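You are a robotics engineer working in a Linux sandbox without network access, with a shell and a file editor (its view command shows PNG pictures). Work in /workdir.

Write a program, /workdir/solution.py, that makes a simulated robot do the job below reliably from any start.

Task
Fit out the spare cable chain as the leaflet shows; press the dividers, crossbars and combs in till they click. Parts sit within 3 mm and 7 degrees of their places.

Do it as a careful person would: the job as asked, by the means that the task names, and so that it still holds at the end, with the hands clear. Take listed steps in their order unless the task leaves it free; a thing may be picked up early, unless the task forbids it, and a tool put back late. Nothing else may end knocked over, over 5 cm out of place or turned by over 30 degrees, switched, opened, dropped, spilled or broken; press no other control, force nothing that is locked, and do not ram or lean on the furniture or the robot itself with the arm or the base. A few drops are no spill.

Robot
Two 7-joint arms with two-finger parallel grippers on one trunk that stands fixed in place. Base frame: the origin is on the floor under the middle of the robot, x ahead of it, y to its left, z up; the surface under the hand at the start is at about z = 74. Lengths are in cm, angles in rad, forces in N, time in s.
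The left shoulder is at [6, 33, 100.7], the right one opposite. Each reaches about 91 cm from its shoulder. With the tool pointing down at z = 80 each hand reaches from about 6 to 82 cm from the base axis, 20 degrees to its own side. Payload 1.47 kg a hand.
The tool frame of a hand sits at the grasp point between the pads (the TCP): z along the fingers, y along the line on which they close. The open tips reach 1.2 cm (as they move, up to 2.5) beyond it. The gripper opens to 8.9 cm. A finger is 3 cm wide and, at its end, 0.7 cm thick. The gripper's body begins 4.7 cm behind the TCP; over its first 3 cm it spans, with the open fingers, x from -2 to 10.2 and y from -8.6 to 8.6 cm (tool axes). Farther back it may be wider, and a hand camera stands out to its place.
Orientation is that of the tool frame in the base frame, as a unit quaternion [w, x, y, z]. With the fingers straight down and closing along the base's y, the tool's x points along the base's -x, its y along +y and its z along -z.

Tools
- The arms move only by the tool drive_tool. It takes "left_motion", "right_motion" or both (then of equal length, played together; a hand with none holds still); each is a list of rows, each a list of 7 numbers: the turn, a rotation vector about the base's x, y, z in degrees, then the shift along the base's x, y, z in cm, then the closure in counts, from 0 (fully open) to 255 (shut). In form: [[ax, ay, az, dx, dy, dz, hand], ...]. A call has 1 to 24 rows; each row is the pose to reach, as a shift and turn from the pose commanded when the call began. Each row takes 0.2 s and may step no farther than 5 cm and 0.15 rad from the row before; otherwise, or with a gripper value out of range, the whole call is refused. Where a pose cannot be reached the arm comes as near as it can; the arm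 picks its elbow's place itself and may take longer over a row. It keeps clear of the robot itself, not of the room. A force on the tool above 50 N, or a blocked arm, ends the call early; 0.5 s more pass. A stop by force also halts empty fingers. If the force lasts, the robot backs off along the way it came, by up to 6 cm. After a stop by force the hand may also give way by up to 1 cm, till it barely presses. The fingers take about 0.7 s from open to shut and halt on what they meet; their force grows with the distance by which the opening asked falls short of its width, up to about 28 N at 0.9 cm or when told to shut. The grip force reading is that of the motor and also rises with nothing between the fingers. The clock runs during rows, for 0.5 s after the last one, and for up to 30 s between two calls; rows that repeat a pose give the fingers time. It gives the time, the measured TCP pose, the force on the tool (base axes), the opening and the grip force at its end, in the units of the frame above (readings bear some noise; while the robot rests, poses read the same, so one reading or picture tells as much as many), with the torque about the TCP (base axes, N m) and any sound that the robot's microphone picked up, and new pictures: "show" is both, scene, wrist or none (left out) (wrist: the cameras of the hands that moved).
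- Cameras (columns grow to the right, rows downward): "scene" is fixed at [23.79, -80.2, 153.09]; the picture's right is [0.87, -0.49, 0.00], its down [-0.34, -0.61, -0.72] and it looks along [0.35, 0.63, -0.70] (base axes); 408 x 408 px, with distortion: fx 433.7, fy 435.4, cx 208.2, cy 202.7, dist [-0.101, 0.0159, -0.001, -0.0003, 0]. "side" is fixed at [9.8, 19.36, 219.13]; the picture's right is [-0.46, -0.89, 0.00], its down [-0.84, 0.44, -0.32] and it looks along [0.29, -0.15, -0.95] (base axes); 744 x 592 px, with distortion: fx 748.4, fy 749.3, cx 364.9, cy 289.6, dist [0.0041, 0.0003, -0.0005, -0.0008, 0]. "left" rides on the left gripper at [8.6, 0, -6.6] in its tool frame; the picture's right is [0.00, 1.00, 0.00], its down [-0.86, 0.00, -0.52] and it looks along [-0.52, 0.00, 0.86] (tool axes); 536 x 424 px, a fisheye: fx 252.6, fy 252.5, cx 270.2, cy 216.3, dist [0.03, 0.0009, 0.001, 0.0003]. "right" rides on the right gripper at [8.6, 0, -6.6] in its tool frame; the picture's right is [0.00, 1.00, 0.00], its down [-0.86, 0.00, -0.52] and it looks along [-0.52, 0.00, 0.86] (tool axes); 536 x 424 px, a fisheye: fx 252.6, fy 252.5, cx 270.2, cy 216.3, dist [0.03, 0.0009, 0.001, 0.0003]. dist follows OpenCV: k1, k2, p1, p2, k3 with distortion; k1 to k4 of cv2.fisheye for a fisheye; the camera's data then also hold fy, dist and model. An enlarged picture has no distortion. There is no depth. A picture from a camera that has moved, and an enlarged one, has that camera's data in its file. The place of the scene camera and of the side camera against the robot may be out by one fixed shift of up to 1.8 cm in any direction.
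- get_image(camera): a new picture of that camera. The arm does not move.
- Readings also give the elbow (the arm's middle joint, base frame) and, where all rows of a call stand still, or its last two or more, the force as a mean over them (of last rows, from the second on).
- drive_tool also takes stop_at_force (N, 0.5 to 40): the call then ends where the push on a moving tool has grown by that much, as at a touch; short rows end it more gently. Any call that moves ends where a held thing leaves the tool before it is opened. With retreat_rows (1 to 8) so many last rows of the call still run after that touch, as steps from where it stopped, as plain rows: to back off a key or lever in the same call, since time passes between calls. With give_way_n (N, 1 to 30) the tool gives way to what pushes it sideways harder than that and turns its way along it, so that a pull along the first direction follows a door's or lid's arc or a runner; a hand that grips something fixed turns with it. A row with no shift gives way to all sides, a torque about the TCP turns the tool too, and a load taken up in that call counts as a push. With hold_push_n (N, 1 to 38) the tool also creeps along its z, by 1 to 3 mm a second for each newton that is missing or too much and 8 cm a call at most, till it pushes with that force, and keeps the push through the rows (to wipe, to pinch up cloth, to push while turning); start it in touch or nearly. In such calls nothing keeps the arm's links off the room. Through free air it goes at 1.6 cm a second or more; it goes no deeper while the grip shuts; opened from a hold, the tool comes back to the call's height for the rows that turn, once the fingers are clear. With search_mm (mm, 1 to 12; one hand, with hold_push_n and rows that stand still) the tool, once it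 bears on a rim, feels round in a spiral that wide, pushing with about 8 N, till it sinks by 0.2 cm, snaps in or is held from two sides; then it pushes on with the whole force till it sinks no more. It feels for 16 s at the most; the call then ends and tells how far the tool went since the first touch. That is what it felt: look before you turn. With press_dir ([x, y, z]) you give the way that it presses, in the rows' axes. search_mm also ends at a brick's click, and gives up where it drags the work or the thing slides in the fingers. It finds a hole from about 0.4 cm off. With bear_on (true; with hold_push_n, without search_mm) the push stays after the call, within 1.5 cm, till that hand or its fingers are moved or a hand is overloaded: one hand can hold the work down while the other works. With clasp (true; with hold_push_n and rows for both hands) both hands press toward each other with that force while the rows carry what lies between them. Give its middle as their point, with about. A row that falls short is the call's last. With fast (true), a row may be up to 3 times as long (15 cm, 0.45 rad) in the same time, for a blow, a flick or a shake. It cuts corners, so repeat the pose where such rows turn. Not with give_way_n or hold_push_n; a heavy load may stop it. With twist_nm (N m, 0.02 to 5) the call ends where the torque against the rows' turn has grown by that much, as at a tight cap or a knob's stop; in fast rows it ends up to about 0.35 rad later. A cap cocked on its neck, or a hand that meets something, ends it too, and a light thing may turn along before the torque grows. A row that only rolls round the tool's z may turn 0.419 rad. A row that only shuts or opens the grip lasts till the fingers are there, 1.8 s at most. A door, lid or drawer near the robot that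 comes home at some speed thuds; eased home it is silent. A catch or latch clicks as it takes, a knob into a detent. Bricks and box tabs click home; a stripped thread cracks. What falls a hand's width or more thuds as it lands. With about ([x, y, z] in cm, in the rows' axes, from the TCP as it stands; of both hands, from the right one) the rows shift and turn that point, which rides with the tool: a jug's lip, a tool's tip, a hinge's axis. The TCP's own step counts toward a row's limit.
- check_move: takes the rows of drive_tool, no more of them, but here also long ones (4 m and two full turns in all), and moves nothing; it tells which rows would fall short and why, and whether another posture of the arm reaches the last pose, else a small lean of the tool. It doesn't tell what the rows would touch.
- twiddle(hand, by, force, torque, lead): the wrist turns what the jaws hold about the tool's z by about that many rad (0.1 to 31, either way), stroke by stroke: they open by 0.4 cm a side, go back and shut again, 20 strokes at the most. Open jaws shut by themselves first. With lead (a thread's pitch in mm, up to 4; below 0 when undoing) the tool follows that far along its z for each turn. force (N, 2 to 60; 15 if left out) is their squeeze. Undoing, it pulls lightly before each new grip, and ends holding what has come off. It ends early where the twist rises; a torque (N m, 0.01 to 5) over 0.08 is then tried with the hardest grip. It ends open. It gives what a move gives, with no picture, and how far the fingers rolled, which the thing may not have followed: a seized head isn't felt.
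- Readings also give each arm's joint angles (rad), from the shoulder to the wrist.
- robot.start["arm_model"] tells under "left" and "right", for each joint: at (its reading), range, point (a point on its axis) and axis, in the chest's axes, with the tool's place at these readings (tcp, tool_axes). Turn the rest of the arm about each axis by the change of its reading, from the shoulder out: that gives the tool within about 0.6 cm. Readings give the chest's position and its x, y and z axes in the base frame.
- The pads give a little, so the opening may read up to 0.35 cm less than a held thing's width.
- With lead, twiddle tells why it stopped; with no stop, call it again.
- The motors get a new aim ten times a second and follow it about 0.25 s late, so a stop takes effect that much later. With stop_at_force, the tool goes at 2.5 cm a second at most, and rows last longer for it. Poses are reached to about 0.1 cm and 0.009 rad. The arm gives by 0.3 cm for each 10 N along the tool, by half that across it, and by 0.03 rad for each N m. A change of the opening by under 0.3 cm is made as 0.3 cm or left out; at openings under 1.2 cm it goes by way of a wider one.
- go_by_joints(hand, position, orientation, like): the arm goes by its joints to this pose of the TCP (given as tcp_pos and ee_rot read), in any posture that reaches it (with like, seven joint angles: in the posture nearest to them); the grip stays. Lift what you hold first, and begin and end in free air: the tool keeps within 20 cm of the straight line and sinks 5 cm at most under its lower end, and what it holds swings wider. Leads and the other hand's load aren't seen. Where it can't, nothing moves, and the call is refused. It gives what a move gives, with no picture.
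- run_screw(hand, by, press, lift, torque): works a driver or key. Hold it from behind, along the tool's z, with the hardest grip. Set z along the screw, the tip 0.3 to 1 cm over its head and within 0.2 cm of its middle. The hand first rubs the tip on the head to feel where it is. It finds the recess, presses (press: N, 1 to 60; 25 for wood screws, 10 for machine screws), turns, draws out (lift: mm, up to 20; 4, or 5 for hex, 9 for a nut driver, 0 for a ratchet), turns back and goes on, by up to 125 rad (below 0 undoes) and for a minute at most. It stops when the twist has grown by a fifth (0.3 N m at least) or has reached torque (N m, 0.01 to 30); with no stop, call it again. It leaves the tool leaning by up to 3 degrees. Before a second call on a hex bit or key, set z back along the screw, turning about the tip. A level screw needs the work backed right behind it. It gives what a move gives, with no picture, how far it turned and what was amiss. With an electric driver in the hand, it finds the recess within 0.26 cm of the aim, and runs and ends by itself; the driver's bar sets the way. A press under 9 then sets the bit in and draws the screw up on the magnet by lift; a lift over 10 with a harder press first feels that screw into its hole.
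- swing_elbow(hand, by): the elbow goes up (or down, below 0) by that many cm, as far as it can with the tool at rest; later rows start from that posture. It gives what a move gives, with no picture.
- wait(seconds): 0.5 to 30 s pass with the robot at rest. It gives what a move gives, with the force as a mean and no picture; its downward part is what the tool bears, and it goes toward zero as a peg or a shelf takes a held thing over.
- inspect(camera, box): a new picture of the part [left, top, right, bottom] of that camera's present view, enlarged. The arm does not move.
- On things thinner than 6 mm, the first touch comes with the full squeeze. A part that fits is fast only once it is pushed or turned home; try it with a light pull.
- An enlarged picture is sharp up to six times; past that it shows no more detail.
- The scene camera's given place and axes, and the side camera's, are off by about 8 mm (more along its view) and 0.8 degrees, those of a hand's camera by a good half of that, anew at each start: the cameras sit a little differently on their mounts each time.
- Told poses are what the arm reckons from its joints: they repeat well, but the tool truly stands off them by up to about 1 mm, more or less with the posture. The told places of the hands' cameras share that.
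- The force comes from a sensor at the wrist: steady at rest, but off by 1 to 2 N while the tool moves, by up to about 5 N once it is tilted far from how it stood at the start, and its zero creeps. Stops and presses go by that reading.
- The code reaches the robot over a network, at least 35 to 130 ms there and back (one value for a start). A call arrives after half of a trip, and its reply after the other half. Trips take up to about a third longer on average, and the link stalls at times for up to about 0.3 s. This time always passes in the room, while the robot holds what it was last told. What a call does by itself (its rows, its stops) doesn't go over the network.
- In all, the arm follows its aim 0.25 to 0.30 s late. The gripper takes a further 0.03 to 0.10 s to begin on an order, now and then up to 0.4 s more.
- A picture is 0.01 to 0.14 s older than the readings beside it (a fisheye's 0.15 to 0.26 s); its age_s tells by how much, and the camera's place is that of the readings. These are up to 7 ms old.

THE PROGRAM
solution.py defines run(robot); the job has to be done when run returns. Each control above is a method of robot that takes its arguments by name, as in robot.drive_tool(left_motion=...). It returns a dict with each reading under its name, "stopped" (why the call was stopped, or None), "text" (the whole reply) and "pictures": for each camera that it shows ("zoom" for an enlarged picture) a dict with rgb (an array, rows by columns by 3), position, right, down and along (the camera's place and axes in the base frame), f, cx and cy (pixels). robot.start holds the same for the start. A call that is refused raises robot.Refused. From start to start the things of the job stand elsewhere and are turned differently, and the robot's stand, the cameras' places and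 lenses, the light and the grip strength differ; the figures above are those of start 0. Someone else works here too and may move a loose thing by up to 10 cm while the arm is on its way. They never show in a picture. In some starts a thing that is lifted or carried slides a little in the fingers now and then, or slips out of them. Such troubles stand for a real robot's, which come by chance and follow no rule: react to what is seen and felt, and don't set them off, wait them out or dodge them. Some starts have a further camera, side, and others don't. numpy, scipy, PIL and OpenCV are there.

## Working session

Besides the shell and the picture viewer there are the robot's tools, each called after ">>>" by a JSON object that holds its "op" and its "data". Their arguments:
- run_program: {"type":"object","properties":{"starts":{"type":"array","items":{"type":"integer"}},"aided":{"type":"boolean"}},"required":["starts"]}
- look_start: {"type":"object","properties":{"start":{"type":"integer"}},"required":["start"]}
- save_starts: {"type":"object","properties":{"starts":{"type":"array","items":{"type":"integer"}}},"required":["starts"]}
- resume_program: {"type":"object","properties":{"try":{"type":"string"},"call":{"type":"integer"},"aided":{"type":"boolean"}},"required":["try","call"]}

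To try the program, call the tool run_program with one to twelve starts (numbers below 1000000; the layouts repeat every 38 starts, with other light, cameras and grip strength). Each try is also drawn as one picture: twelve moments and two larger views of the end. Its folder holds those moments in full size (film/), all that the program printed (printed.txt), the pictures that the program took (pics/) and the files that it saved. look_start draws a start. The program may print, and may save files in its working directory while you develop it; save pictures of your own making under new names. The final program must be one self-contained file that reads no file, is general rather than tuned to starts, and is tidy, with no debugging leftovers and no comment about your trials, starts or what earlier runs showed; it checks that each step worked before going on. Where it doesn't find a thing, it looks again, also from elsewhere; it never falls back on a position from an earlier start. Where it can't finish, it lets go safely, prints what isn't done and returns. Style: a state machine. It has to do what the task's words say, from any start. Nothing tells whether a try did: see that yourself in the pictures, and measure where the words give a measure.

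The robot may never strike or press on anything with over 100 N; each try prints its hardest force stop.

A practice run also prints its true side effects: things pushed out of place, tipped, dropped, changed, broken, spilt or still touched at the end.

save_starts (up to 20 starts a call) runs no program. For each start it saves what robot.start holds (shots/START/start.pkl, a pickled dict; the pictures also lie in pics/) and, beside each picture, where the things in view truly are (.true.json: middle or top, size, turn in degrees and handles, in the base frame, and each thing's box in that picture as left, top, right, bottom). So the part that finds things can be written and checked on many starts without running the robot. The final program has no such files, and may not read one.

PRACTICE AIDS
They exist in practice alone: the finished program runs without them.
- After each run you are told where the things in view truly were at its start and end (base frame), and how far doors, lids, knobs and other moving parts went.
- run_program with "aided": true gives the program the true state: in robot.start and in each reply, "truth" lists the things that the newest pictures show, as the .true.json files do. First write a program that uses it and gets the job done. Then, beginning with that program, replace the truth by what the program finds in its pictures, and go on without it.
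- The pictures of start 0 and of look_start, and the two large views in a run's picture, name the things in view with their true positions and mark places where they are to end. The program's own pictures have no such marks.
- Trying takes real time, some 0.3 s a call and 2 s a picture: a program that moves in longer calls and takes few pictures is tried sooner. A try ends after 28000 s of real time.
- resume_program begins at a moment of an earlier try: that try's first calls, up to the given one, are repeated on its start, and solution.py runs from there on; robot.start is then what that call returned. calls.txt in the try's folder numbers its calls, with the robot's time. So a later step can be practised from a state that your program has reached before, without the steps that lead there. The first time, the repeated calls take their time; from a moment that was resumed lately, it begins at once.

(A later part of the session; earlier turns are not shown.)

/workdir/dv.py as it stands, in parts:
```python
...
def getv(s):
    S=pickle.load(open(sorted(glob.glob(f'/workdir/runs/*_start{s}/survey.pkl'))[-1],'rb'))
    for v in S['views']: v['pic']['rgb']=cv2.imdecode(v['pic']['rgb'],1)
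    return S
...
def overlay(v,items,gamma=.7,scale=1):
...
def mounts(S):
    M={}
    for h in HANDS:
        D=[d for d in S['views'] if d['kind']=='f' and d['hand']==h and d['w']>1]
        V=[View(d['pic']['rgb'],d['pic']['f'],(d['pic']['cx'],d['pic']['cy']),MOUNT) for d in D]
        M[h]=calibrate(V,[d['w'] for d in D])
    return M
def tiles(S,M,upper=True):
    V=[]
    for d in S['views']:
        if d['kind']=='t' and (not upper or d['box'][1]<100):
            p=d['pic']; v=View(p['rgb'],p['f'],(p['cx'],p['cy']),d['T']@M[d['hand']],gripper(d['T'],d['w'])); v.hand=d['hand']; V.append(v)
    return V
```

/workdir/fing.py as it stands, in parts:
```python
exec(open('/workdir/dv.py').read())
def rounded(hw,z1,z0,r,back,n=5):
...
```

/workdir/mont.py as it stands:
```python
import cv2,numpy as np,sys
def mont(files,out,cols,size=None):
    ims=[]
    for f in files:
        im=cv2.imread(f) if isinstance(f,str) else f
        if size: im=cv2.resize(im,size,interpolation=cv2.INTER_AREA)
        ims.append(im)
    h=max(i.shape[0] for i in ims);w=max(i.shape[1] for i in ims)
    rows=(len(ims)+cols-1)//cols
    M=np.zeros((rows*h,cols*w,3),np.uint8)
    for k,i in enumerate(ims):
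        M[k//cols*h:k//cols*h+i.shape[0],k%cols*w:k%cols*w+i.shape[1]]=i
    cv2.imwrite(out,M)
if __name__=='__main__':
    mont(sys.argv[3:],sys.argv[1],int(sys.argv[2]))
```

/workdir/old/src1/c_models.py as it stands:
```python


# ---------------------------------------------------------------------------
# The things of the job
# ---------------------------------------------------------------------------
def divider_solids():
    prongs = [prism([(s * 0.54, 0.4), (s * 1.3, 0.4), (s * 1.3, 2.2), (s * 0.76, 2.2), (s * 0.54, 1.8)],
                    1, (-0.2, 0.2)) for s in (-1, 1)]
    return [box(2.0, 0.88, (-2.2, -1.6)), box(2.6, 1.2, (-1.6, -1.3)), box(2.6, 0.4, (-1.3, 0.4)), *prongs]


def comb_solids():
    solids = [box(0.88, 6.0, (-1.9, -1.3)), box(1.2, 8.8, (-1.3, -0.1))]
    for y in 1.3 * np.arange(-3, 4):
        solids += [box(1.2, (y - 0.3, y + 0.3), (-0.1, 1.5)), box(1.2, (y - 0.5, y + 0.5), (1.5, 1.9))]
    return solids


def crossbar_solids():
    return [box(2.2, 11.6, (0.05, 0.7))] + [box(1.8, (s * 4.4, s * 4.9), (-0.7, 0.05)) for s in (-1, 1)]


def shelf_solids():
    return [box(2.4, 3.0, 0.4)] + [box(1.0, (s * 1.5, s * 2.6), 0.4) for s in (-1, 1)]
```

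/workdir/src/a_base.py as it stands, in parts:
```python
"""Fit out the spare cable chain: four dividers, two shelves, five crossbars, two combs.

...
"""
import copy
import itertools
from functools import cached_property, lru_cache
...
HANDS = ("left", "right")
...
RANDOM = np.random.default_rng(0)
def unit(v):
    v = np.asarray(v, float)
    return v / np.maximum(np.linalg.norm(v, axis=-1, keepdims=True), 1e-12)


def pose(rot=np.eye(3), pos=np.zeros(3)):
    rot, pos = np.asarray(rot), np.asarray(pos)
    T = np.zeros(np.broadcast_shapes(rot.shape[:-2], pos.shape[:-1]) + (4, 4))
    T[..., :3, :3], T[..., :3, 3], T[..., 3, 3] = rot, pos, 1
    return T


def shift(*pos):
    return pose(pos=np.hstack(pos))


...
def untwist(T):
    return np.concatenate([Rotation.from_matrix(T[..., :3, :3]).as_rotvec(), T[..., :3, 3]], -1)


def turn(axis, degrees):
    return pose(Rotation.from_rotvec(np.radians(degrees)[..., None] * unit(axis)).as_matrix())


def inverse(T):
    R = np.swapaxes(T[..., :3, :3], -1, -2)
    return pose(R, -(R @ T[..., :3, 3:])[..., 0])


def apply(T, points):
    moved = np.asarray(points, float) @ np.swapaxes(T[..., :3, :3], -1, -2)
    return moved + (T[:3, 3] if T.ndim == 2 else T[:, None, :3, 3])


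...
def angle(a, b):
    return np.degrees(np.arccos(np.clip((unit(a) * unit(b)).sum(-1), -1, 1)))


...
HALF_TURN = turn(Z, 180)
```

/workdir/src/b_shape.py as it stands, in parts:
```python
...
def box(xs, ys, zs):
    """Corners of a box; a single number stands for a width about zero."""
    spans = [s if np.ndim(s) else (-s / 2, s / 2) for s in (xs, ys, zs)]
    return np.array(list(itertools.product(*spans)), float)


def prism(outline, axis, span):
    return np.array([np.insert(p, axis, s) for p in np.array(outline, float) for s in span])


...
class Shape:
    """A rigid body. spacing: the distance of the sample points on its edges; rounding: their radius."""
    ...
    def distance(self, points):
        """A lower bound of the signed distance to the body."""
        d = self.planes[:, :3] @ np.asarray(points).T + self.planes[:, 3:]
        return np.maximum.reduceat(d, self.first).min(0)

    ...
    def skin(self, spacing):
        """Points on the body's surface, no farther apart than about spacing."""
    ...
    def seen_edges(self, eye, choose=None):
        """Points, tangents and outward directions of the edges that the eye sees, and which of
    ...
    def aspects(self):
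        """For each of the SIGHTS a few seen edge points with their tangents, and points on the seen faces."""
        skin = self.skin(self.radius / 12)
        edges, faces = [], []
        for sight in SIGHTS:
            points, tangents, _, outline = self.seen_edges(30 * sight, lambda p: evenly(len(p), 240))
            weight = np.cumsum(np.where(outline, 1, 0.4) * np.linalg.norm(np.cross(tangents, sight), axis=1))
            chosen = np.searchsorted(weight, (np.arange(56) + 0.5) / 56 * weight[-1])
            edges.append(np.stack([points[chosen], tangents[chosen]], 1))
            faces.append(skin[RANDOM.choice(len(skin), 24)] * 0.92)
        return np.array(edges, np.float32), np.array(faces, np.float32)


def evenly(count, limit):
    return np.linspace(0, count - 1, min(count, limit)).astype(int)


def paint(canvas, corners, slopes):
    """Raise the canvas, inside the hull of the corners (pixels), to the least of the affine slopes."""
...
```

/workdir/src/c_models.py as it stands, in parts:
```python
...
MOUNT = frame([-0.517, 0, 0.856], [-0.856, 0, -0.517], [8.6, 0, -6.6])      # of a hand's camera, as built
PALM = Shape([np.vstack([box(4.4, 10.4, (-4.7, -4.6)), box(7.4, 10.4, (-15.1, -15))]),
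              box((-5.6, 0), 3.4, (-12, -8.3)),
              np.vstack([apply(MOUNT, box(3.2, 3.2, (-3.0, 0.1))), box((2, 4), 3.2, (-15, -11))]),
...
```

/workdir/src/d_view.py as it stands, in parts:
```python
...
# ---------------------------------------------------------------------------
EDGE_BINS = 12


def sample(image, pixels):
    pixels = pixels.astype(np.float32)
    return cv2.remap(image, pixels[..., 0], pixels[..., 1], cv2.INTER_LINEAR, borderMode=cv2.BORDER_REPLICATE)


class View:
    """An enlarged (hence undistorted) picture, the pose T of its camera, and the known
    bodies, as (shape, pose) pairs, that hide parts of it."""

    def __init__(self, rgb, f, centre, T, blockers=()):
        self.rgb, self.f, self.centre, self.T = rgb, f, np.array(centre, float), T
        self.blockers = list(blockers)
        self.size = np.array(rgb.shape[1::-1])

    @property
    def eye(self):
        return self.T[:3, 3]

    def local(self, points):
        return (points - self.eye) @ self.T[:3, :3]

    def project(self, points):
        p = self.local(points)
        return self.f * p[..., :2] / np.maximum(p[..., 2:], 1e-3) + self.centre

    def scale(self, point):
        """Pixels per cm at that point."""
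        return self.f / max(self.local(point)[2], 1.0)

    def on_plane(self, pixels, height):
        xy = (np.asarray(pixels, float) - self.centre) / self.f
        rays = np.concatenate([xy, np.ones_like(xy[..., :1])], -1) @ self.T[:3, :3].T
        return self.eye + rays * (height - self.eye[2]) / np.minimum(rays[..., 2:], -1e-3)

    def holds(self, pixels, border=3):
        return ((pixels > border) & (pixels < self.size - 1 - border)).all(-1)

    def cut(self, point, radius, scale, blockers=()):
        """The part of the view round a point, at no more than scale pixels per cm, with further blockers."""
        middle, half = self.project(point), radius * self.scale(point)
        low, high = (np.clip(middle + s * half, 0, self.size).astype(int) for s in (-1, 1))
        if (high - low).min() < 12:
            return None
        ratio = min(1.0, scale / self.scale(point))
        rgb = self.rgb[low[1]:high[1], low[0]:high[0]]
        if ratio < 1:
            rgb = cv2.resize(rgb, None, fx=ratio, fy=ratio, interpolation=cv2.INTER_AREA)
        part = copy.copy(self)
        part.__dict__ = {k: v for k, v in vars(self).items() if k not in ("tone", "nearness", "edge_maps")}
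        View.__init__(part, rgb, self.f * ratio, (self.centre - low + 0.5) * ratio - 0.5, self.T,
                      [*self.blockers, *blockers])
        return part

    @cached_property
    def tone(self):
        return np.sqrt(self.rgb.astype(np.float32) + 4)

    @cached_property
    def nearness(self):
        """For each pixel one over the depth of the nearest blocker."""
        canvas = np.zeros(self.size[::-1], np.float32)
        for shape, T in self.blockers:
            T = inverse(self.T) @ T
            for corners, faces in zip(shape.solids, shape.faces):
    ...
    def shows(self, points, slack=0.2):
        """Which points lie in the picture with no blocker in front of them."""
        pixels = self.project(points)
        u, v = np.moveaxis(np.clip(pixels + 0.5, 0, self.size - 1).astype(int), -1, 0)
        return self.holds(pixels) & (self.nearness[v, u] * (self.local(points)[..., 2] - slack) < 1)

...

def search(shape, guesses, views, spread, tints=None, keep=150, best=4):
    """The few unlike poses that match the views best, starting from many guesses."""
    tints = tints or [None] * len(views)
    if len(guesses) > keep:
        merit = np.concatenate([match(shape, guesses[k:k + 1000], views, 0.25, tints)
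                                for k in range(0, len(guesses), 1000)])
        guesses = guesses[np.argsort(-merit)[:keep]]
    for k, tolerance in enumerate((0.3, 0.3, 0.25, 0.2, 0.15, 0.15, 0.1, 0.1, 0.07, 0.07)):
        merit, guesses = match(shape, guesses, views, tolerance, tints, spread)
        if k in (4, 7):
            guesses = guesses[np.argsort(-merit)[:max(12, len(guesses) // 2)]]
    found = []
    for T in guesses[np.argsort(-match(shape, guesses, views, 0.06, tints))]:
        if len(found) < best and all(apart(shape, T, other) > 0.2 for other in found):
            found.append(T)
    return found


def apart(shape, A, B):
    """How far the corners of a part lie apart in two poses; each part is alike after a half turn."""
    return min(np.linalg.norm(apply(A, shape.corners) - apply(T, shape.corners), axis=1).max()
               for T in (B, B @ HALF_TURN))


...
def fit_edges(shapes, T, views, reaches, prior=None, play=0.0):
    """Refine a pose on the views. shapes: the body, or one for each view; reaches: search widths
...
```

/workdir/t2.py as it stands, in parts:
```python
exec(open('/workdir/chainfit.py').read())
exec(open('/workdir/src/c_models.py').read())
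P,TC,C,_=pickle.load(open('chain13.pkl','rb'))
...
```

View /workdir/v/a.png

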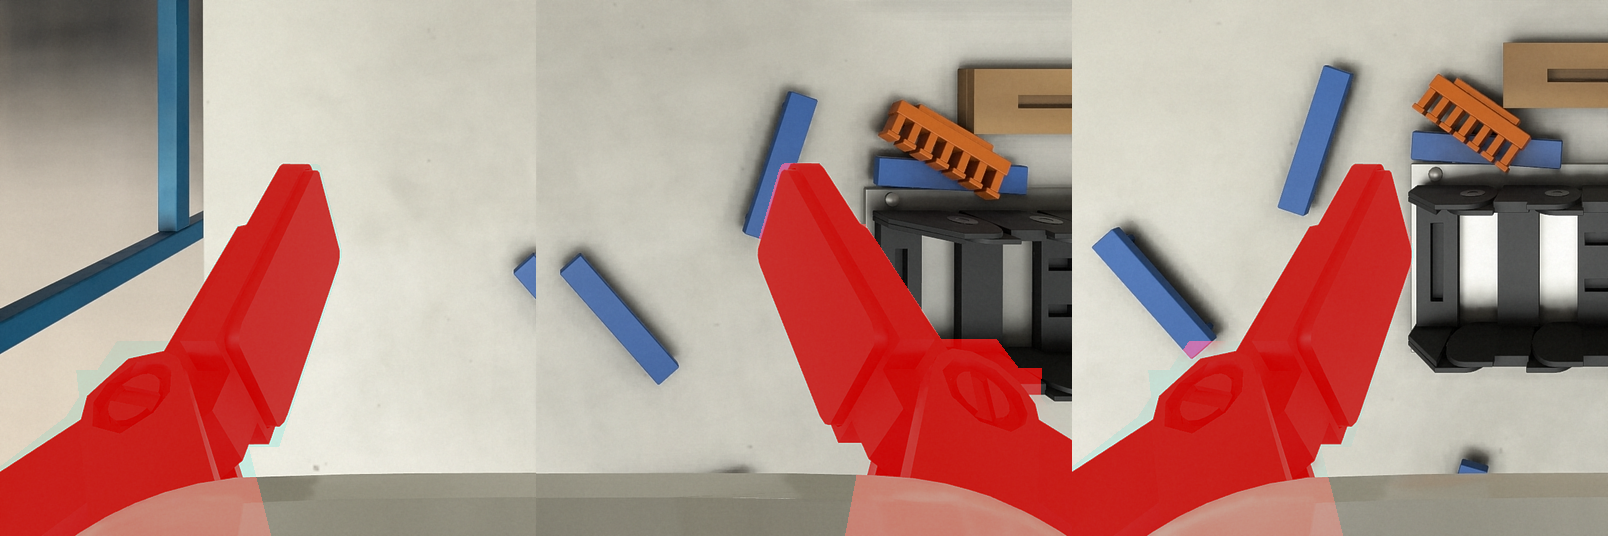

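```bash
cd /workdir && python - <<'E'
import re
s=open('src/c_models.py').read()
s=s.replace("""PALM = Shape([np.vstack([box(4.4, 10.4, (-4.7, -4.6)), box(7.4, 10.4, (-15.1, -15))]),
""","""PALM = Shape([box(4.6, 10.4, (-8, -4.6)), prism([(-2.3, -5), (2.3, -5), (3.7, -15), (-3.7, -15)], 1, (-5.2, 5.2)),
""")
open('src/c_models.py','w').write(s)
E
cat > t.py <<'E'
exec(open('dv.py').read())
ims=[]
for s in (19,23,7):
    S=getv(s); M=mounts(S); V=tiles(S,M)
    gx,gy=np.meshgrid(np.arange(100,26,-.2),np.arange(64,-64,-.2),indexing='ij'); P=np.stack([gx,gy,gx*0+74.8],-1)
    acc=0;n=0
    for h in HANDS:
        px=np.vstack([v.rgb[::8,::8].reshape(-1,3) for v in V if v.hand==h]).astype(float); g=px.sum(1); white=np.median(px[g>np.median(g)],0)
        for v in V:
            if v.hand!=h: continue
            im=cv2.GaussianBlur(v.rgb.astype(np.float32),(0,0),2)/white.astype(np.float32)
            b=np.log((im[...,2]+.05)/(im[...,0]+.05))
            ok=v.shows(P); acc=acc+sample(np.dstack([b,im[...,1]]),v.project(P))*ok[...,None]; n=n+ok
    m=acc/np.maximum(n,1)[...,None]
    ims.append((cv2.cvtColor(np.clip(m[...,1]*200,0,255).astype(np.uint8),cv2.COLOR_GRAY2BGR),cv2.applyColorMap(np.clip(m[...,0]*1000+100,0,255).astype(np.uint8),cv2.COLORMAP_JET)))
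mont([i[0] for i in ims]+[i[1] for i in ims],'v/a.png',3)
E
python t.py
```

```text
(no output)
```

View /workdir/v/a.png

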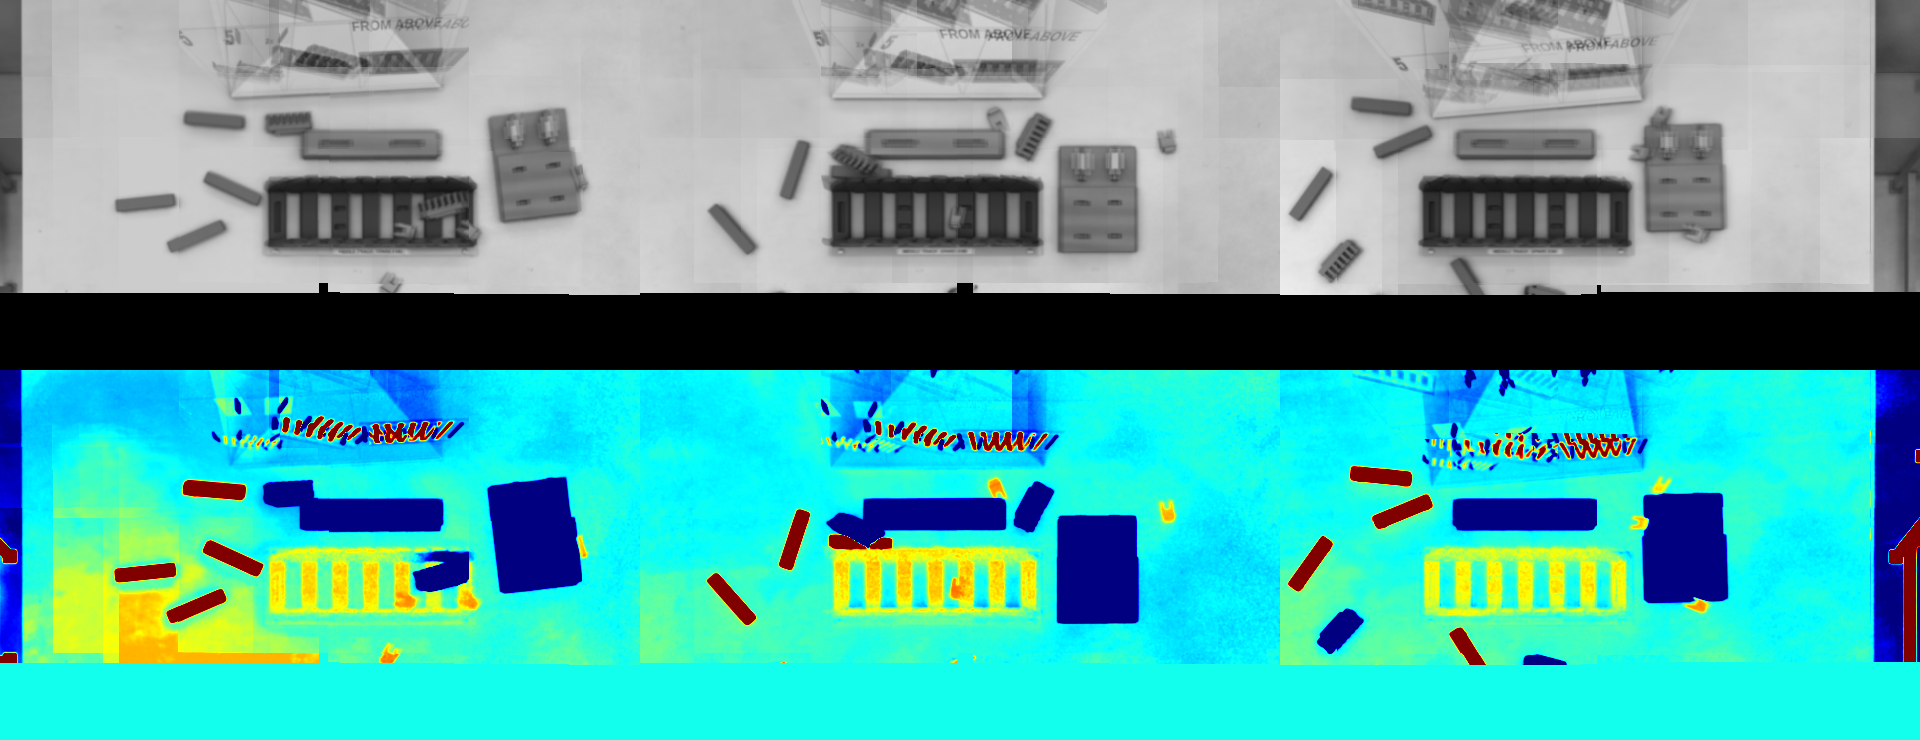

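```bash
cd /workdir && python - <<'E'
s=open('src/d_view.py').read()
s=s.replace('''    """An enlarged (hence undistorted) picture, the pose T of its camera, and the known
    bodies, as (shape, pose) pairs, that hide parts of it."""

    def __init__(self, rgb, f, centre, T, blockers=()):
        self.rgb, self.f, self.centre, self.T = rgb, f, np.array(centre, float), T
        self.blockers = list(blockers)
''','''    """An enlarged (hence undistorted) picture, the pose T of its camera, the known bodies, as
    (shape, pose) pairs, that hide parts of it, and the colour that the table has in it."""

    def __init__(self, rgb, f, centre, T, blockers=(), white=None):
        self.rgb, self.f, self.centre, self.T = rgb, f, np.array(centre, float), T
        self.blockers, self.white = list(blockers), white
''')
a=s.index("    def cut(self"); b=s.index("    @cached_property\n    def tone")
s=s[:a]+'''    def cut(self, point, radius, scale, blockers=()):
        """The part of the view round a point, at no more than scale pixels per cm, with further blockers."""
        middle, half = self.project(point), radius * self.scale(point)
        low, high = (np.clip(middle + s * half, 0, self.size).astype(int) for s in (-1, 1))
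        ratio = min(1.0, scale / self.scale(point))
        if (high - low).min() * ratio < 12:
            return None
        return self.window(low, high, ratio, blockers)

    def window(self, low, high, ratio, blockers=()):
        rgb = self.rgb[low[1]:high[1], low[0]:high[0]]
        if ratio < 1:
            rgb = cv2.resize(rgb, None, fx=ratio, fy=ratio, interpolation=cv2.INTER_AREA)
        return View(rgb, self.f * ratio, (self.centre - low + 0.5) * ratio - 0.5, self.T,
                    [*self.blockers, *blockers], self.white)

    def reduced(self, ratio, blockers=()):
        return self.window(np.zeros(2, int), self.size, ratio, blockers)

    def tint(self, colour):
        """Where the picture has that colour."""
        rgb = cv2.GaussianBlur(self.rgb.astype(np.float32), (0, 0), 0.8) / self.white.astype(np.float32)
        red, green, blue = np.moveaxis(np.log(rgb + 0.02), 2, 0)
        return COLOURS[colour](red - green, blue - green, rgb[..., 1]).astype(np.float32)

'''+s[b:]
s=s.replace('''EDGE_BINS = 12
''','''EDGE_BINS = 12
COLOURS = {     # tests on log(red / green), log(blue / green) and green, each against the table's
    "blue": lambda r, b, g: b - r > 0.6,
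    "orange": lambda r, b, g: r > 0.43,
    "yellow": lambda r, b, g: (b < -0.7) & (r < 0.35),
    "wood": lambda r, b, g: (r > 0.13) & (r < 0.36) & (b < -0.19) & (b > -0.55),
    "grey": lambda r, b, g: (b - r > 0.05) & (b - r < 0.22) & (g > 0.36) & (g < 0.92),
    "black": lambda r, b, g: (g < 0.36) & (np.abs(b - r) < 0.3),
}
''')
s=s.replace('''class View:''','''def table_colour(pictures):
    pixels = np.vstack([rgb[::8, ::8].reshape(-1, 3) for rgb in pictures]).astype(float)
    bright = pixels[pixels[:, 1] >= np.median(pixels[:, 1])]
    clear = bright[bright.max(1) <= max(250, np.percentile(bright.max(1), 10))]
    return np.median(clear / clear[:, 1:2], axis=0) * np.median(bright[:, 1])


class View:''')
open('src/d_view.py','w').write(s)
s=open('src/a_base.py').read()
s=s.replace("import copy\n","")
open('src/a_base.py','w').write(s)
E
cat > src/e_world.py <<'E'


# ---------------------------------------------------------------------------
# What stands and lies on the table
# ---------------------------------------------------------------------------
TABLE = 74.0
AREA = np.array([[24.0, -66.0], [102.0, 68.0]])     # corners of the table's top
PLANAR = [0.002, 0.002, 0.2, 1.5, 1.5, 0.1]         # play of a thing that stands on it


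class Kind:
    """A sort of thing. rests: the ways in which it lies on a flat top."""

    def __init__(self, name, shape, colour, count, rests=()):
        self.name, self.shape, self.colour, self.count, self.rests = name, shape, colour, count, rests


DIVIDERS = Kind("divider", DIVIDER, "grey", 4, [turn(X, 97), turn(Y, 90)])
SHELVES = Kind("shelf", SHELF, "yellow", 2, [np.eye(4)])
CROSSBARS = Kind("crossbar", CROSSBAR, "blue", 5, [np.eye(4), turn(Y, 180), turn(Y, 90)])
COMBS = Kind("comb", COMB, "orange", 2, [turn(Y, 90)])
HOLDERS = [Kind("divider holder", DIVIDER_HOLDER, "wood", 1), Kind("comb holder", COMB_HOLDER, "wood", 1)]
EASEL = Kind("leaflet", LEAFLET, None, 1)


class Thing:
    def __init__(self, kind, T):
        self.kind, self.shape, self.T = kind, kind.shape, T
        self.seat = None        # once it is fitted
        self.setbacks = 0

    @property
    def place(self):
        return self.T[:3, 3]


class Relief:
    """A height map of some bodies on the table."""
    CELL = 0.15

    def __init__(self, bodies, table):
        self.heights = np.full(np.ceil((AREA[1] - AREA[0]) / self.CELL).astype(int)[::-1], table, np.float32)
        self.grown = {0: self.heights}
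        for shape, T in bodies:
            for corners, faces in zip(shape.solids, shape.faces):
                tops = faces @ inverse(T)
                tops = tops[tops[:, 2] > 0.1]
                tops = -tops / tops[:, 2:3]
                corners = apply(T, corners)
                slopes = np.c_[tops[:, :2] * self.CELL, tops[:, :2] @ AREA[0] + tops[:, 3]]
                paint(self.heights, (corners[:, :2] - AREA[0]) / self.CELL,
                      np.vstack([slopes, [0, 0, corners[:, 2].max()]]))

    def clearance(self, points, margin=0.0):
        """How high the points lie over whatever is within margin of them sideways."""
        cells = round(margin / self.CELL)
        if cells not in self.grown:
            disc = cv2.getStructuringElement(cv2.MORPH_ELLIPSE, (2 * cells + 1,) * 2)
            self.grown[cells] = cv2.dilate(self.heights, disc)
        rows, columns = self.heights.shape
        u, v = (np.clip((points[..., k] - (AREA[0, k] - self.CELL / 2)) / self.CELL, 0, n - 1).astype(np.int32)
                for k, n in ((0, columns), (1, rows)))
        return points[..., 2] - self.grown[cells].take(v * columns + u)

    def settled(self, shape, poses):
        """The poses, raised or lowered till the shape rests on the relief."""
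        poses = poses.copy()
        poses[:, 2, 3] -= self.clearance(apply(poses, shape.skin(shape.radius / 3))).min(1)
        return poses


def patches(views, colour, height, least):
    """The patches of a colour in the plane at that height, as arrays of points, the largest first."""
    cell = 0.25
    xs, ys = (np.arange(a, b, cell) for a, b in AREA.T)
    grid = np.stack(np.broadcast_arrays(xs[:, None], ys, height), -1)
    tinted, seen = np.zeros((2, *grid.shape[:2]))
    for view in views:
        reach = view.on_plane(box((0, view.size[0]), (0, view.size[1]), 0)[:, :2], height)[:, :2]
        low, high = (np.maximum((bound - AREA[0]) / cell, 0).astype(int) for bound in (reach.min(0), reach.max(0)))
        part = np.s_[low[0]:high[0], low[1]:high[1]]
        if grid[part].size:
            shown = view.shows(grid[part])
            tinted[part] += shown * sample(view.tint(colour), view.project(grid[part]))
            seen[part] += shown
    mask = cv2.morphologyEx((tinted > 0.4 * seen + 0.01).astype(np.uint8), cv2.MORPH_OPEN, np.ones((2, 2), np.uint8))
    count, labels = cv2.connectedComponents(cv2.dilate(mask, np.ones((3, 3), np.uint8)))
    labels *= mask
    sizes = np.bincount(labels.ravel(), minlength=count) * cell ** 2
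    return [grid[labels == k] for k in 1 + np.argsort(-sizes[1:]) if sizes[k] >= least]


def rectangle(points):
    """The pose (y along the long side) and the sides of the smallest rectangle round the points."""
    middle, sides, degrees = cv2.minAreaRect(points[:, :2].astype(np.float32))
    return shift(middle, 0) @ turn(Z, degrees + 90 * (sides[0] > sides[1])), np.sort(sides)


class World:
    def __init__(self):
        self.chain = None
        self.things = []

    @property
    def table(self):
        return TABLE if self.chain is None else self.chain[2, 3]

    def of(self, kind):
        return [thing for thing in self.things if thing.kind is kind]

    def bodies(self, skip=None, near=None, within=0.0):
        found = [(thing.shape, thing.T) for thing in self.things if thing is not skip]
        if self.chain is not None:
            found += [(CHAIN_FLOOR, self.chain), (CHAIN_WALLS, self.chain)]
        return [(shape, T) for shape, T in found
                if near is None or np.linalg.norm(T[:3, 3] - near) < shape.radius + within]

    def relief(self, skip=None):
        return Relief(self.bodies(skip), self.table)

    def best_views(self, views, shape, T, scale, count, skip=None, slack=1.5):
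        """Cuts of the views that show most of the shape at T."""
        points = apply(T, shape.skin(shape.radius / 3))
        blockers = self.bodies(skip, T[:3, 3], shape.radius + 12)
        rated = []
        for view in sorted(views, key=lambda v: -v.holds(v.project(points)).mean())[:count + 3]:
            cut = view.cut(T[:3, 3], shape.radius + slack, scale, blockers)
            if cut:
                share = cut.shows(points, 0.5).mean()
                rated.append((share, share * view.scale(T[:3, 3]) ** 0.5 * unit(view.eye - T[:3, 3])[2], cut))
        return [cut for share, _, cut in sorted(rated, key=lambda r: -r[1]) if share > 0.2][:count]

    def update(self, views):
        """Check what is known against views of (part of) the table, and look for what is missing."""
        if self.chain is None and not self.find_chain(views):
            return
        for kind in (EASEL, *HOLDERS, SHELVES, COMBS, CROSSBARS, DIVIDERS):
            for thing in self.of(kind):
                if thing.seat is None and not self.confirm(thing, views):
                    self.things.remove(thing)
            if len(self.of(kind)) < kind.count:
                (self.find_parts if kind.rests else self.find_fixture)(kind, views)

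    def confirm(self, thing, views):
        """Whether the thing may still be where it was."""
        shape = thing.shape
        cuts = self.best_views(views, shape, thing.T, 14, 2, thing)
        points = apply(thing.T, shape.skin(shape.radius / 3))
        if not cuts or cuts[0].shows(points, 0.5).mean() < 0.6:
            return True
        spread = [0.1] * 3 + [0.3] * 3 if thing.kind.rests else PLANAR
        fit = fit_edges(shape, thing.T, cuts, (0.4, 0.25, 0.15, 0.1), (thing.T, spread), 0.15)
        if fit.score > 0.5 and apart(shape, fit.T, thing.T) > 0.4:
            thing.T = fit.T
        return fit.score > 0.5

    def find_chain(self, views):
        for patch in patches([view.reduced(0.4) for view in views], "black", TABLE + 2.5, 100):
            guess, sides = rectangle(patch)
            if 35 < sides[1] < 50 and sides[0] < 22:
                guess = shift(0, 0, TABLE) @ guess @ (HALF_TURN if guess[0, 0] < 0 else np.eye(4))
                cuts = self.best_views(views, CHAIN_FLOOR, guess, 12, 6)
                fits = []
                for start in guess @ pose(pos=[[x, y, 0] for x in (-1.2, 0, 1.2) for y in (-0.7, 0.7)]):
                    walled = [cut.reduced(1, [(CHAIN_WALLS, start)]) for cut in cuts]
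                    fits.append(fit_edges(CHAIN_FLOOR, start, walled, (1.2, 0.8, 0.5, 0.3, 0.15, 0.1),
                                          (start, PLANAR), 0.1))
                fit = max(fits, key=lambda f: f.score)
                if fit.score > 0.35:
                    self.chain = fit.T
                    return True
        return False

    def find_fixture(self, kind, views):
        small = [view.reduced(0.4, self.bodies()) for view in views]
        if kind.colour:
            middles = [patch[evenly(len(patch), 150)] for patch in patches(small, kind.colour, self.table + 1.3, 60)]
            yaws = np.arange(-180, 180, 7.5)
        else:
            middles = [np.array([[x, y, 0] for x in np.arange(78, 104, 1.5) for y in np.arange(-30, 35, 2.0)])]
            yaws = np.arange(-21, 22, 3.0)
        fits = []
        for points in middles:
            guesses = (pose(pos=points * [1, 1, 0] + [0, 0, self.table])[:, None] @ turn(Z, yaws)).reshape(-1, 4, 4)
            cuts = self.best_views(views, kind.shape, shift(points.mean(0)[:2], self.table), 3, 4, slack=15)
            tints = [cut.tint(kind.colour) if kind.colour else None for cut in cuts]
            for guess in search(kind.shape, guesses, cuts, PLANAR, tints, 60, 3, 4.0) if cuts else ():
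                fine = self.best_views(views, kind.shape, guess, 10, 4)
                fits.append(fit_edges(kind.shape, guess, fine, (0.8, 0.5, 0.3, 0.15, 0.1), (guess, PLANAR), 0.1))
        fit = max(fits, key=lambda f: f.score, default=None)
        if fit and fit.score > 0.45:
            self.things.append(Thing(kind, fit.T))
            self.things[-1].score = fit.score

    def find_parts(self, kind, views):
        """Fit the part to the patches of its colour that nothing known explains; the best fits count."""
        height = self.table + (2.2 if kind is SHELVES else 1.4)
        rejected = []
        for _ in range(3):
            small = [view.reduced(0.5, [(shape, shift(0, 0, height - self.table) @ T if shape is kind.shape else T)
                                        for shape, T in self.bodies() if shape in (kind.shape, LEAFLET)])
                     for view in views]
            relief, fits, known = self.relief(), [], len(self.things)
            for patch in patches(small, kind.colour, height, 0.25 * kind.shape.radius ** 2)[:kind.count + 6]:
                middle = patch.mean(0)
                if all(np.linalg.norm(middle - other) > 0.5 for other in rejected):
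                    rejected.append(middle)
                    fits.append(self.fit_patch(kind, patch, views, relief))
            for fit in sorted(filter(None, fits), key=lambda f: -f.score):
                free = all(other.shape.distance(apply(inverse(other.T) @ fit.T, kind.shape.skin(0.5))).min() > -0.15
                           or np.linalg.norm(other.place - fit.T[:3, 3]) > 1.5 for other in self.of(kind))
                if fit.score > 0.55 and free and len(self.of(kind)) < kind.count:
                    self.things.append(Thing(kind, fit.T))
                    self.things[-1].score = fit.score
            if len(self.things) == known or len(self.of(kind)) == kind.count:
                return

    def fit_patch(self, kind, patch, views, relief):
        """The likeliest pose of a part on a patch: lying flat if that fits well, else leaning."""
        shape, middle = kind.shape, patch.mean(0)
        cuts = self.best_views(views, shape, shift(middle), 14, 3, slack=np.ptp(patch, axis=0).max() / 4 + 0.5)
        if not cuts:
            return None
        tints = [cuts[0].tint(kind.colour)]
        flat = np.concatenate([turn(Z, np.arange(0, 360, 7.5)) @ rest for rest in kind.rests])
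        best = None
        for turns, keep in ((np.repeat(flat, 12, 0), 60), (pose(Rotation.random(6000, RANDOM).as_matrix()), 200)):
            spots = middle + (patch[RANDOM.choice(len(patch), len(turns))] - middle) * RANDOM.random((len(turns), 1))
            guesses = relief.settled(shape, pose(pos=spots) @ turns)
            for guess in search(shape, guesses, cuts[:1], [0.3] * 3 + [0.5] * 3, tints, keep):
                fit = self.fit_part(kind, guess, cuts, relief, 0.15)
                best = fit if best is None or fit.score > best.score else best
            if best.score > 0.85:
                break
        return best

    @staticmethod
    def fit_part(kind, guess, cuts, relief, play):
        """Refine a loose part's pose; it loses score where it floats, or sinks into what bears it."""
        fine = 1.5 / max(cut.scale(guess[:3, 3]) for cut in cuts)
        fit = fit_edges(kind.shape, guess, cuts, np.geomspace(0.35, fine, 5), (guess, [0.15] * 3 + [0.3] * 3), play)
        points = apply(fit.T, kind.shape.skin(0.3))
        over = np.percentile(relief.clearance(points), 3), relief.clearance(points, 0.3).min()
        fit.score -= 0.3 * np.clip(max(-over[0], over[1]) - 0.25, 0, 1)
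        return fit
E
python - <<'E'
s=open('/workdir/src/d_view.py').read()
s=s.replace('''def search(shape, guesses, views, spread, tints=None, keep=150, best=4):
    """The few unlike poses that match the views best, starting from many guesses."""''','''def search(shape, guesses, views, spread, tints=None, keep=150, best=4, coarse=1.0):
    """The few unlike poses that match the views best, starting from many guesses; coarse scales
    the tolerances."""''')
s=s.replace("views, 0.25, tints)","views, 0.25 * coarse, tints)").replace("views, tolerance, tints, spread)\n        if k in","views, tolerance * coarse, tints, spread)\n        if k in").replace("views, 0.06, tints","views, 0.06 * coarse, tints").replace("apart(shape, T, other) > 0.2 for","apart(shape, T, other) > 0.2 * coarse for")
open('/workdir/src/d_view.py','w').write(s)
s=open('/workdir/src/b_shape.py').read()
s=s.replace("self.seen_edges(30 * sight,","self.seen_edges((28 + self.radius) * sight,")
open('/workdir/src/b_shape.py','w').write(s)
s=open('/workdir/dv.py').read()
s=s.replace("    return V\n","""    for h in HANDS:
        w=table_colour([v.rgb for v in V if v.hand==h])
        for v in V:
            if v.hand==h: v.white=w
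    return V
NAMES={'divider':'chain divider','shelf':'chain shelf','crossbar':'chain crossbar','comb':'tie comb','leaflet':'cable chain leaflet'}
def compare(W,truth,verbose=False):
    out=[]; used=set()
    for t in W.things:
        c=[(np.linalg.norm((np.array(u['centre'])-t.place)[:3 if t.kind.rests else 2]),i) for i,u in enumerate(truth) if u['name']==NAMES.get(t.kind.name,t.kind.name)]
        d,i=min(c) if c else (99,None); u=truth[i] if c else {}
        if d<1.5: used.add(i)
        dt=abs(angle(t.T[:3,2],Z)-u.get('tilt',0))
        if verbose or d>.45 or dt>7 or getattr(t,'score',1)<.7: out.append('%s %s d%.2f tilt %d/%d sc%.2f'%(t.kind.name,t.place.round(1),d,angle(t.T[:3,2],Z),u.get('tilt',0),getattr(t,'score',0)))
    out+=['MISS %s %s %d'%(u['name'],u['centre'],u['tilt']) for i,u in enumerate(truth) if i not in used and u['centre'][0]>XMIN]
    return out
XMIN=0
""")
open('/workdir/dv.py','w').write(s)
E
cat > t.py <<'E'
exec(open('dv.py').read())
XMIN=43
for s in map(int,sys.argv[1:]):
    S=getv(s); V=tiles(S,mounts(S)); t0=time.time(); W=World(); W.update(V)
    print(s,'%.1fs'%(time.time()-t0),None if W.chain is None else (W.chain[:3,3].round(2),np.degrees(untwist(W.chain)[:3]).round(2))); print('   '+'\n   '.join(compare(W,S['truth'],len(sys.argv)==2)))
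E
python t.py 23
```

```text
23 5.1s (array([56.5 ,  5.04, 73.94]), array([-0.02, -0.05,  0.04]))
   leaflet [90.4  4.9 74. ] d0.45 tilt 0/0 sc0.72
   divider holder [ 60.1 -27.4  74.1] d0.16 tilt 0/0 sc0.80
   comb holder [71.1  5.  74.1] d0.09 tilt 0/0 sc0.93
   shelf [ 67.  -24.2  76.1] d0.19 tilt 0/0 sc0.80
   shelf [ 67.  -30.7  76.1] d0.25 tilt 1/0 sc0.73
   comb [ 72.9 -14.3  74.5] d0.25 tilt 90/90 sc0.82
   comb [67.7 20.7 75.8] d0.20 tilt 77/74 sc0.70
   crossbar [66.1 33.1 74.5] d0.24 tilt 1/0 sc0.91
   crossbar [54.2 45.6 74.6] d0.17 tilt 3/0 sc0.91
   crossbar [ 53.1 -65.5  75.2] d86.12 tilt 98/0 sc0.71
   divider [56.3  0.7 75.4] d0.11 tilt 96/97 sc0.77
   divider [76.1 -7.3 75. ] d0.61 tilt 88/97 sc0.58
   MISS chain divider [71.8, -41.6, 74.4] 97
   MISS chain crossbar [65.2, 19.8, 74.7] 0
```

```bash
cd /workdir && (python t.py 2 4 7 10 12 19 > o1.txt & python t.py 20 24 25 29 33 > o2.txt; wait; cat o1.txt o2.txt)
```

```text
2 6.2s (array([61.55, 15.05, 73.97]), array([-0.02, -0.04,  0.02]))
   leaflet [93.9 15.5 74. ] d0.05 tilt 0/0 sc0.60
   shelf [ 69.2 -20.8  76.1] d0.27 tilt 179/0 sc0.76
   crossbar [66.3 55.3 75.2] d0.48 tilt 18/0 sc0.83
   crossbar [53.6 43.6 75.2] d0.57 tilt 177/0 sc0.74
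   crossbar [ 58.4 -61.5  74.5] d89.83 tilt 24/0 sc0.74
   crossbar [76.9 47.8 74.4] d0.50 tilt 3/0 sc0.60
   divider [ 70.3 -26.4  75. ] d0.19 tilt 112/112 sc0.66
   divider [80.1 -7.3 74.9] d0.51 tilt 98/97 sc0.61
   MISS chain divider [81.3, -25.6, 74.4] 97
4 6.6s (array([56.51,  5.04, 73.93]), array([ 0.01, -0.04, -0.  ]))
   divider holder [ 56.2 -26.4  74.2] d0.22 tilt 0/0 sc0.68
   comb holder [71.4  4.7 73.5] d0.48 tilt 0/0 sc0.83
   shelf [ 63.2 -29.9  75.9] d0.30 tilt 0/0 sc0.67
   crossbar [69.4 44.  75.2] d0.50 tilt 21/0 sc0.79
   crossbar [70.1 31.2 74.8] d0.22 tilt 20/0 sc0.76
   crossbar [ 52.3 -64.9  75.3] d86.57 tilt 44/0 sc0.74
   crossbar [68.8 42.3 76.6] d2.69 tilt 24/0 sc0.70
   divider [ 67.7 -34.8  74.8] d0.56 tilt 71/71 sc0.73
   MISS chain shelf [63.3, -23.4, 76.1] 0
7 5.7s (array([56.57, 14.98, 73.96]), array([-0.02, -0.02, -0.05]))
   leaflet [88.1 13.6 74.1] d0.17 tilt 0/0 sc0.66
   shelf [ 71.4 -19.8  76.2] d0.14 tilt 173/0 sc0.83
   comb [42.4 13.5 78.7] d5.49 tilt 57/90 sc0.73
   crossbar [61.3 58.  74.3] d0.49 tilt 2/0 sc0.87
   crossbar [ 56.4 -61.4  75.3] d88.25 tilt 24/0 sc0.73
   crossbar [ 46.1 -60.   78.2] d85.92 tilt 30/0 sc0.86
   divider [69.4 -8.1 75.1] d0.18 tilt 112/115 sc0.69
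   divider [ 53.2 -19.2  75.1] d0.30 tilt 79/79 sc0.65
   divider [ 76.9 -12.1  75. ] d0.19 tilt 108/103 sc0.63
   divider [ 52.9 -19.   76.2] d0.79 tilt 108/79 sc0.55
10 4.4s (array([56.55,  0.01, 73.94]), array([-0.04, -0.03,  0.02]))
   comb holder [71.5  0.4 73.4] d0.62 tilt 0/0 sc0.78
   comb [65.8  5.5 74.8] d1.42 tilt 95/96 sc0.65
   crossbar [62.1 35.5 74.7] d0.38 tilt 26/0 sc0.82
   crossbar [53.7 23.  74.3] d0.45 tilt 1/0 sc0.62
   divider [64.1 -8.1 76.2] d1.91 tilt 51/90 sc0.58
   MISS chain shelf [62.1, -30.4, 76.1] 0
   MISS chain divider [64.6, -9.0, 74.6] 90
   MISS chain crossbar [72.9, 24.9, 74.7] 0
12 5.7s (array([61.53,  5.15, 73.94]), array([0.05, 0.  , 0.13]))
   leaflet [92.3  2.5 73.9] d0.58 tilt 0/0 sc0.69
   divider holder [ 58.1 -29.3  74.1] d0.18 tilt 0/0 sc0.64
   shelf [ 65.  -25.8  76. ] d0.32 tilt 2/0 sc0.65
   crossbar [55.5 45.4 74.7] d0.22 tilt 9/0 sc0.81
   crossbar [86.2 33.9 74.7] d0.13 tilt 24/0 sc0.75
   divider [ 52.8 -16.6  74.9] d0.29 tilt 98/98 sc0.65
   divider [53.2 -2.9 74.7] d0.23 tilt 88/90 sc0.63
   MISS chain divider [62.0, -37.3, 75.0] 115
19 4.5s (array([ 56.51, -10.2 ,  73.92]), array([-0.22, -0.02,  0.08]))
   leaflet [91.4 -2.2 74. ] d0.48 tilt 0/0 sc0.72
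   divider holder [ 67.  -42.7  74. ] d0.11 tilt 0/0 sc0.65
   shelf [ 73.4 -38.5  76. ] d0.18 tilt 15/0 sc0.72
   crossbar [75.9 21.  75.3] d0.61 tilt 5/0 sc0.71
   crossbar [58.  65.  75.4] d30.00 tilt 17/0 sc0.68
20 5.7s (array([61.54, -5.02, 74.01]), array([ 0.08, -0.  , -0.15]))
   leaflet [94.9 -4.  73.9] d0.97 tilt 0/0 sc0.64
   divider holder [ 70.  -39.6  73.9] d0.07 tilt 0/0 sc0.66
   shelf [ 76.8 -36.2  76.2] d0.06 tilt 11/0 sc0.74
   crossbar [73.  19.  75.2] d0.49 tilt 9/0 sc0.70
   crossbar [45.8  3.4 74.9] d0.23 tilt 5/0 sc0.69
   crossbar [50.7 66.9 75.6] d36.44 tilt 99/0 sc0.66
   divider [ 71.  -23.6  74.8] d0.21 tilt 90/90 sc0.69
   divider [ 63.4 -21.5  75.2] d0.48 tilt 93/98 sc0.62
   divider [ 64.1 -31.1  75.6] d0.13 tilt 70/64 sc0.59
   MISS chain crossbar [73.8, 32.9, 74.7] 0
24 5.3s (array([61.51,  9.99, 74.  ]), array([-0.01, -0.04, -0.01]))
   leaflet [95.7 11.1 74.1] d0.34 tilt 0/0 sc0.65
   divider holder [ 45.6 -24.3  74.1] d8.38 tilt 0/0 sc0.79
   crossbar [48.9 35.9 74.6] d0.23 tilt 7/0 sc0.88
   crossbar [76.7 47.4 74.6] d0.26 tilt 12/0 sc0.87
   crossbar [ 59.6 -63.3  75.1] d96.64 tilt 116/0 sc0.70
   divider [ 70.6 -15.2  74.4] d0.33 tilt 97/97 sc0.68
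   MISS chain shelf [61.1, -24.4, 76.1] 0
   MISS chain shelf [59.7, -30.8, 76.1] 0
   MISS chain divider [48.2, -0.5, 74.4] 97
   MISS chain divider [58.2, -6.7, 75.3] 111
   MISS divider holder [53.8, -26.2, 74.9] 0
25 5.2s (array([61.48, -5.04, 73.96]), array([-0.09, -0.03,  0.1 ]))
   leaflet [94.2  6.3 74.1] d0.08 tilt 0/0 sc0.64
   shelf [ 74.3 -37.7  76.1] d0.13 tilt 179/0 sc0.90
   shelf [ 73.4 -44.2  76.3] d0.23 tilt 8/0 sc0.83
   crossbar [56.  30.7 74.8] d0.11 tilt 14/0 sc0.89
   crossbar [56.3 66.2 76.9] d32.48 tilt 122/0 sc0.81
   divider [ 46.7 -20.4  74.6] d0.25 tilt 90/97 sc0.64
   MISS chain crossbar [45.7, 23.6, 74.7] 0
29 5.5s (array([56.54, 10.11, 73.95]), array([ 0.09, -0.02,  0.02]))
   leaflet [91.3  7.5 74.3] d0.18 tilt 0/0 sc0.69
   crossbar [74.4 34.3 74.8] d0.13 tilt 22/0 sc0.87
   crossbar [ 58.4 -63.1  74.7] d98.81 tilt 21/0 sc0.72
   divider [47.7  7.3 74.7] d0.19 tilt 82/98 sc0.61
   MISS chain shelf [64.8, -16.0, 76.1] 0
   MISS chain shelf [64.7, -22.6, 76.1] 0
   MISS divider holder [58.0, -19.3, 74.9] 0
33 4.9s (array([61.48,  5.06, 73.98]), array([ 0.  , -0.03, -0.1 ]))
   leaflet [93.9  4.3 74.1] d0.36 tilt 0/0 sc0.68
   shelf [ 70.  -22.9  76.2] d0.14 tilt 179/0 sc0.81
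   shelf [ 70.9 -29.4  76.3] d0.19 tilt 7/0 sc0.76
   crossbar [60.  37.1 74.8] d0.26 tilt 21/0 sc0.92
   crossbar [ 51.6 -65.2  75.3] d75.53 tilt 44/0 sc0.70
   divider [ 51.7 -33.   75.5] d0.29 tilt 96/69 sc0.57
   MISS chain crossbar [44.8, 10.0, 74.7] 0
```

```bash
cd /workdir && cat >> dv.py <<'E'
def showthings(W,V,things,n=2,size=220,scale=14):
    ims=[]
    for t in things:
        cuts=W.best_views(V,t.shape,t.T,scale,n,t)
        for c in cuts+cuts[:1]*(n-len(cuts)):
            k=size/c.size.max(); im=overlay(c,[(t.shape,t.T)],.9,k); cv2.putText(im,'%.2f'%getattr(t,'score',0),(2,14),0,.5,(255,0,255),1); ims.append(im[:size,:size])
    return ims
E
cat > t2.py <<'E'
exec(open('dv.py').read())
ims=[]
for s in (2,20):
    S=getv(s); V=tiles(S,mounts(S)); W=World(); W.update(V)
    ims+=showthings(W,V,[t for k in (HOLDERS[0],SHELVES,CROSSBARS,DIVIDERS) for t in W.of(k)[(0 if k!=CROSSBARS else 2):]][:8])
mont(ims,'v/a.png',8)
E
python t2.py
```

```text
(no output)
```

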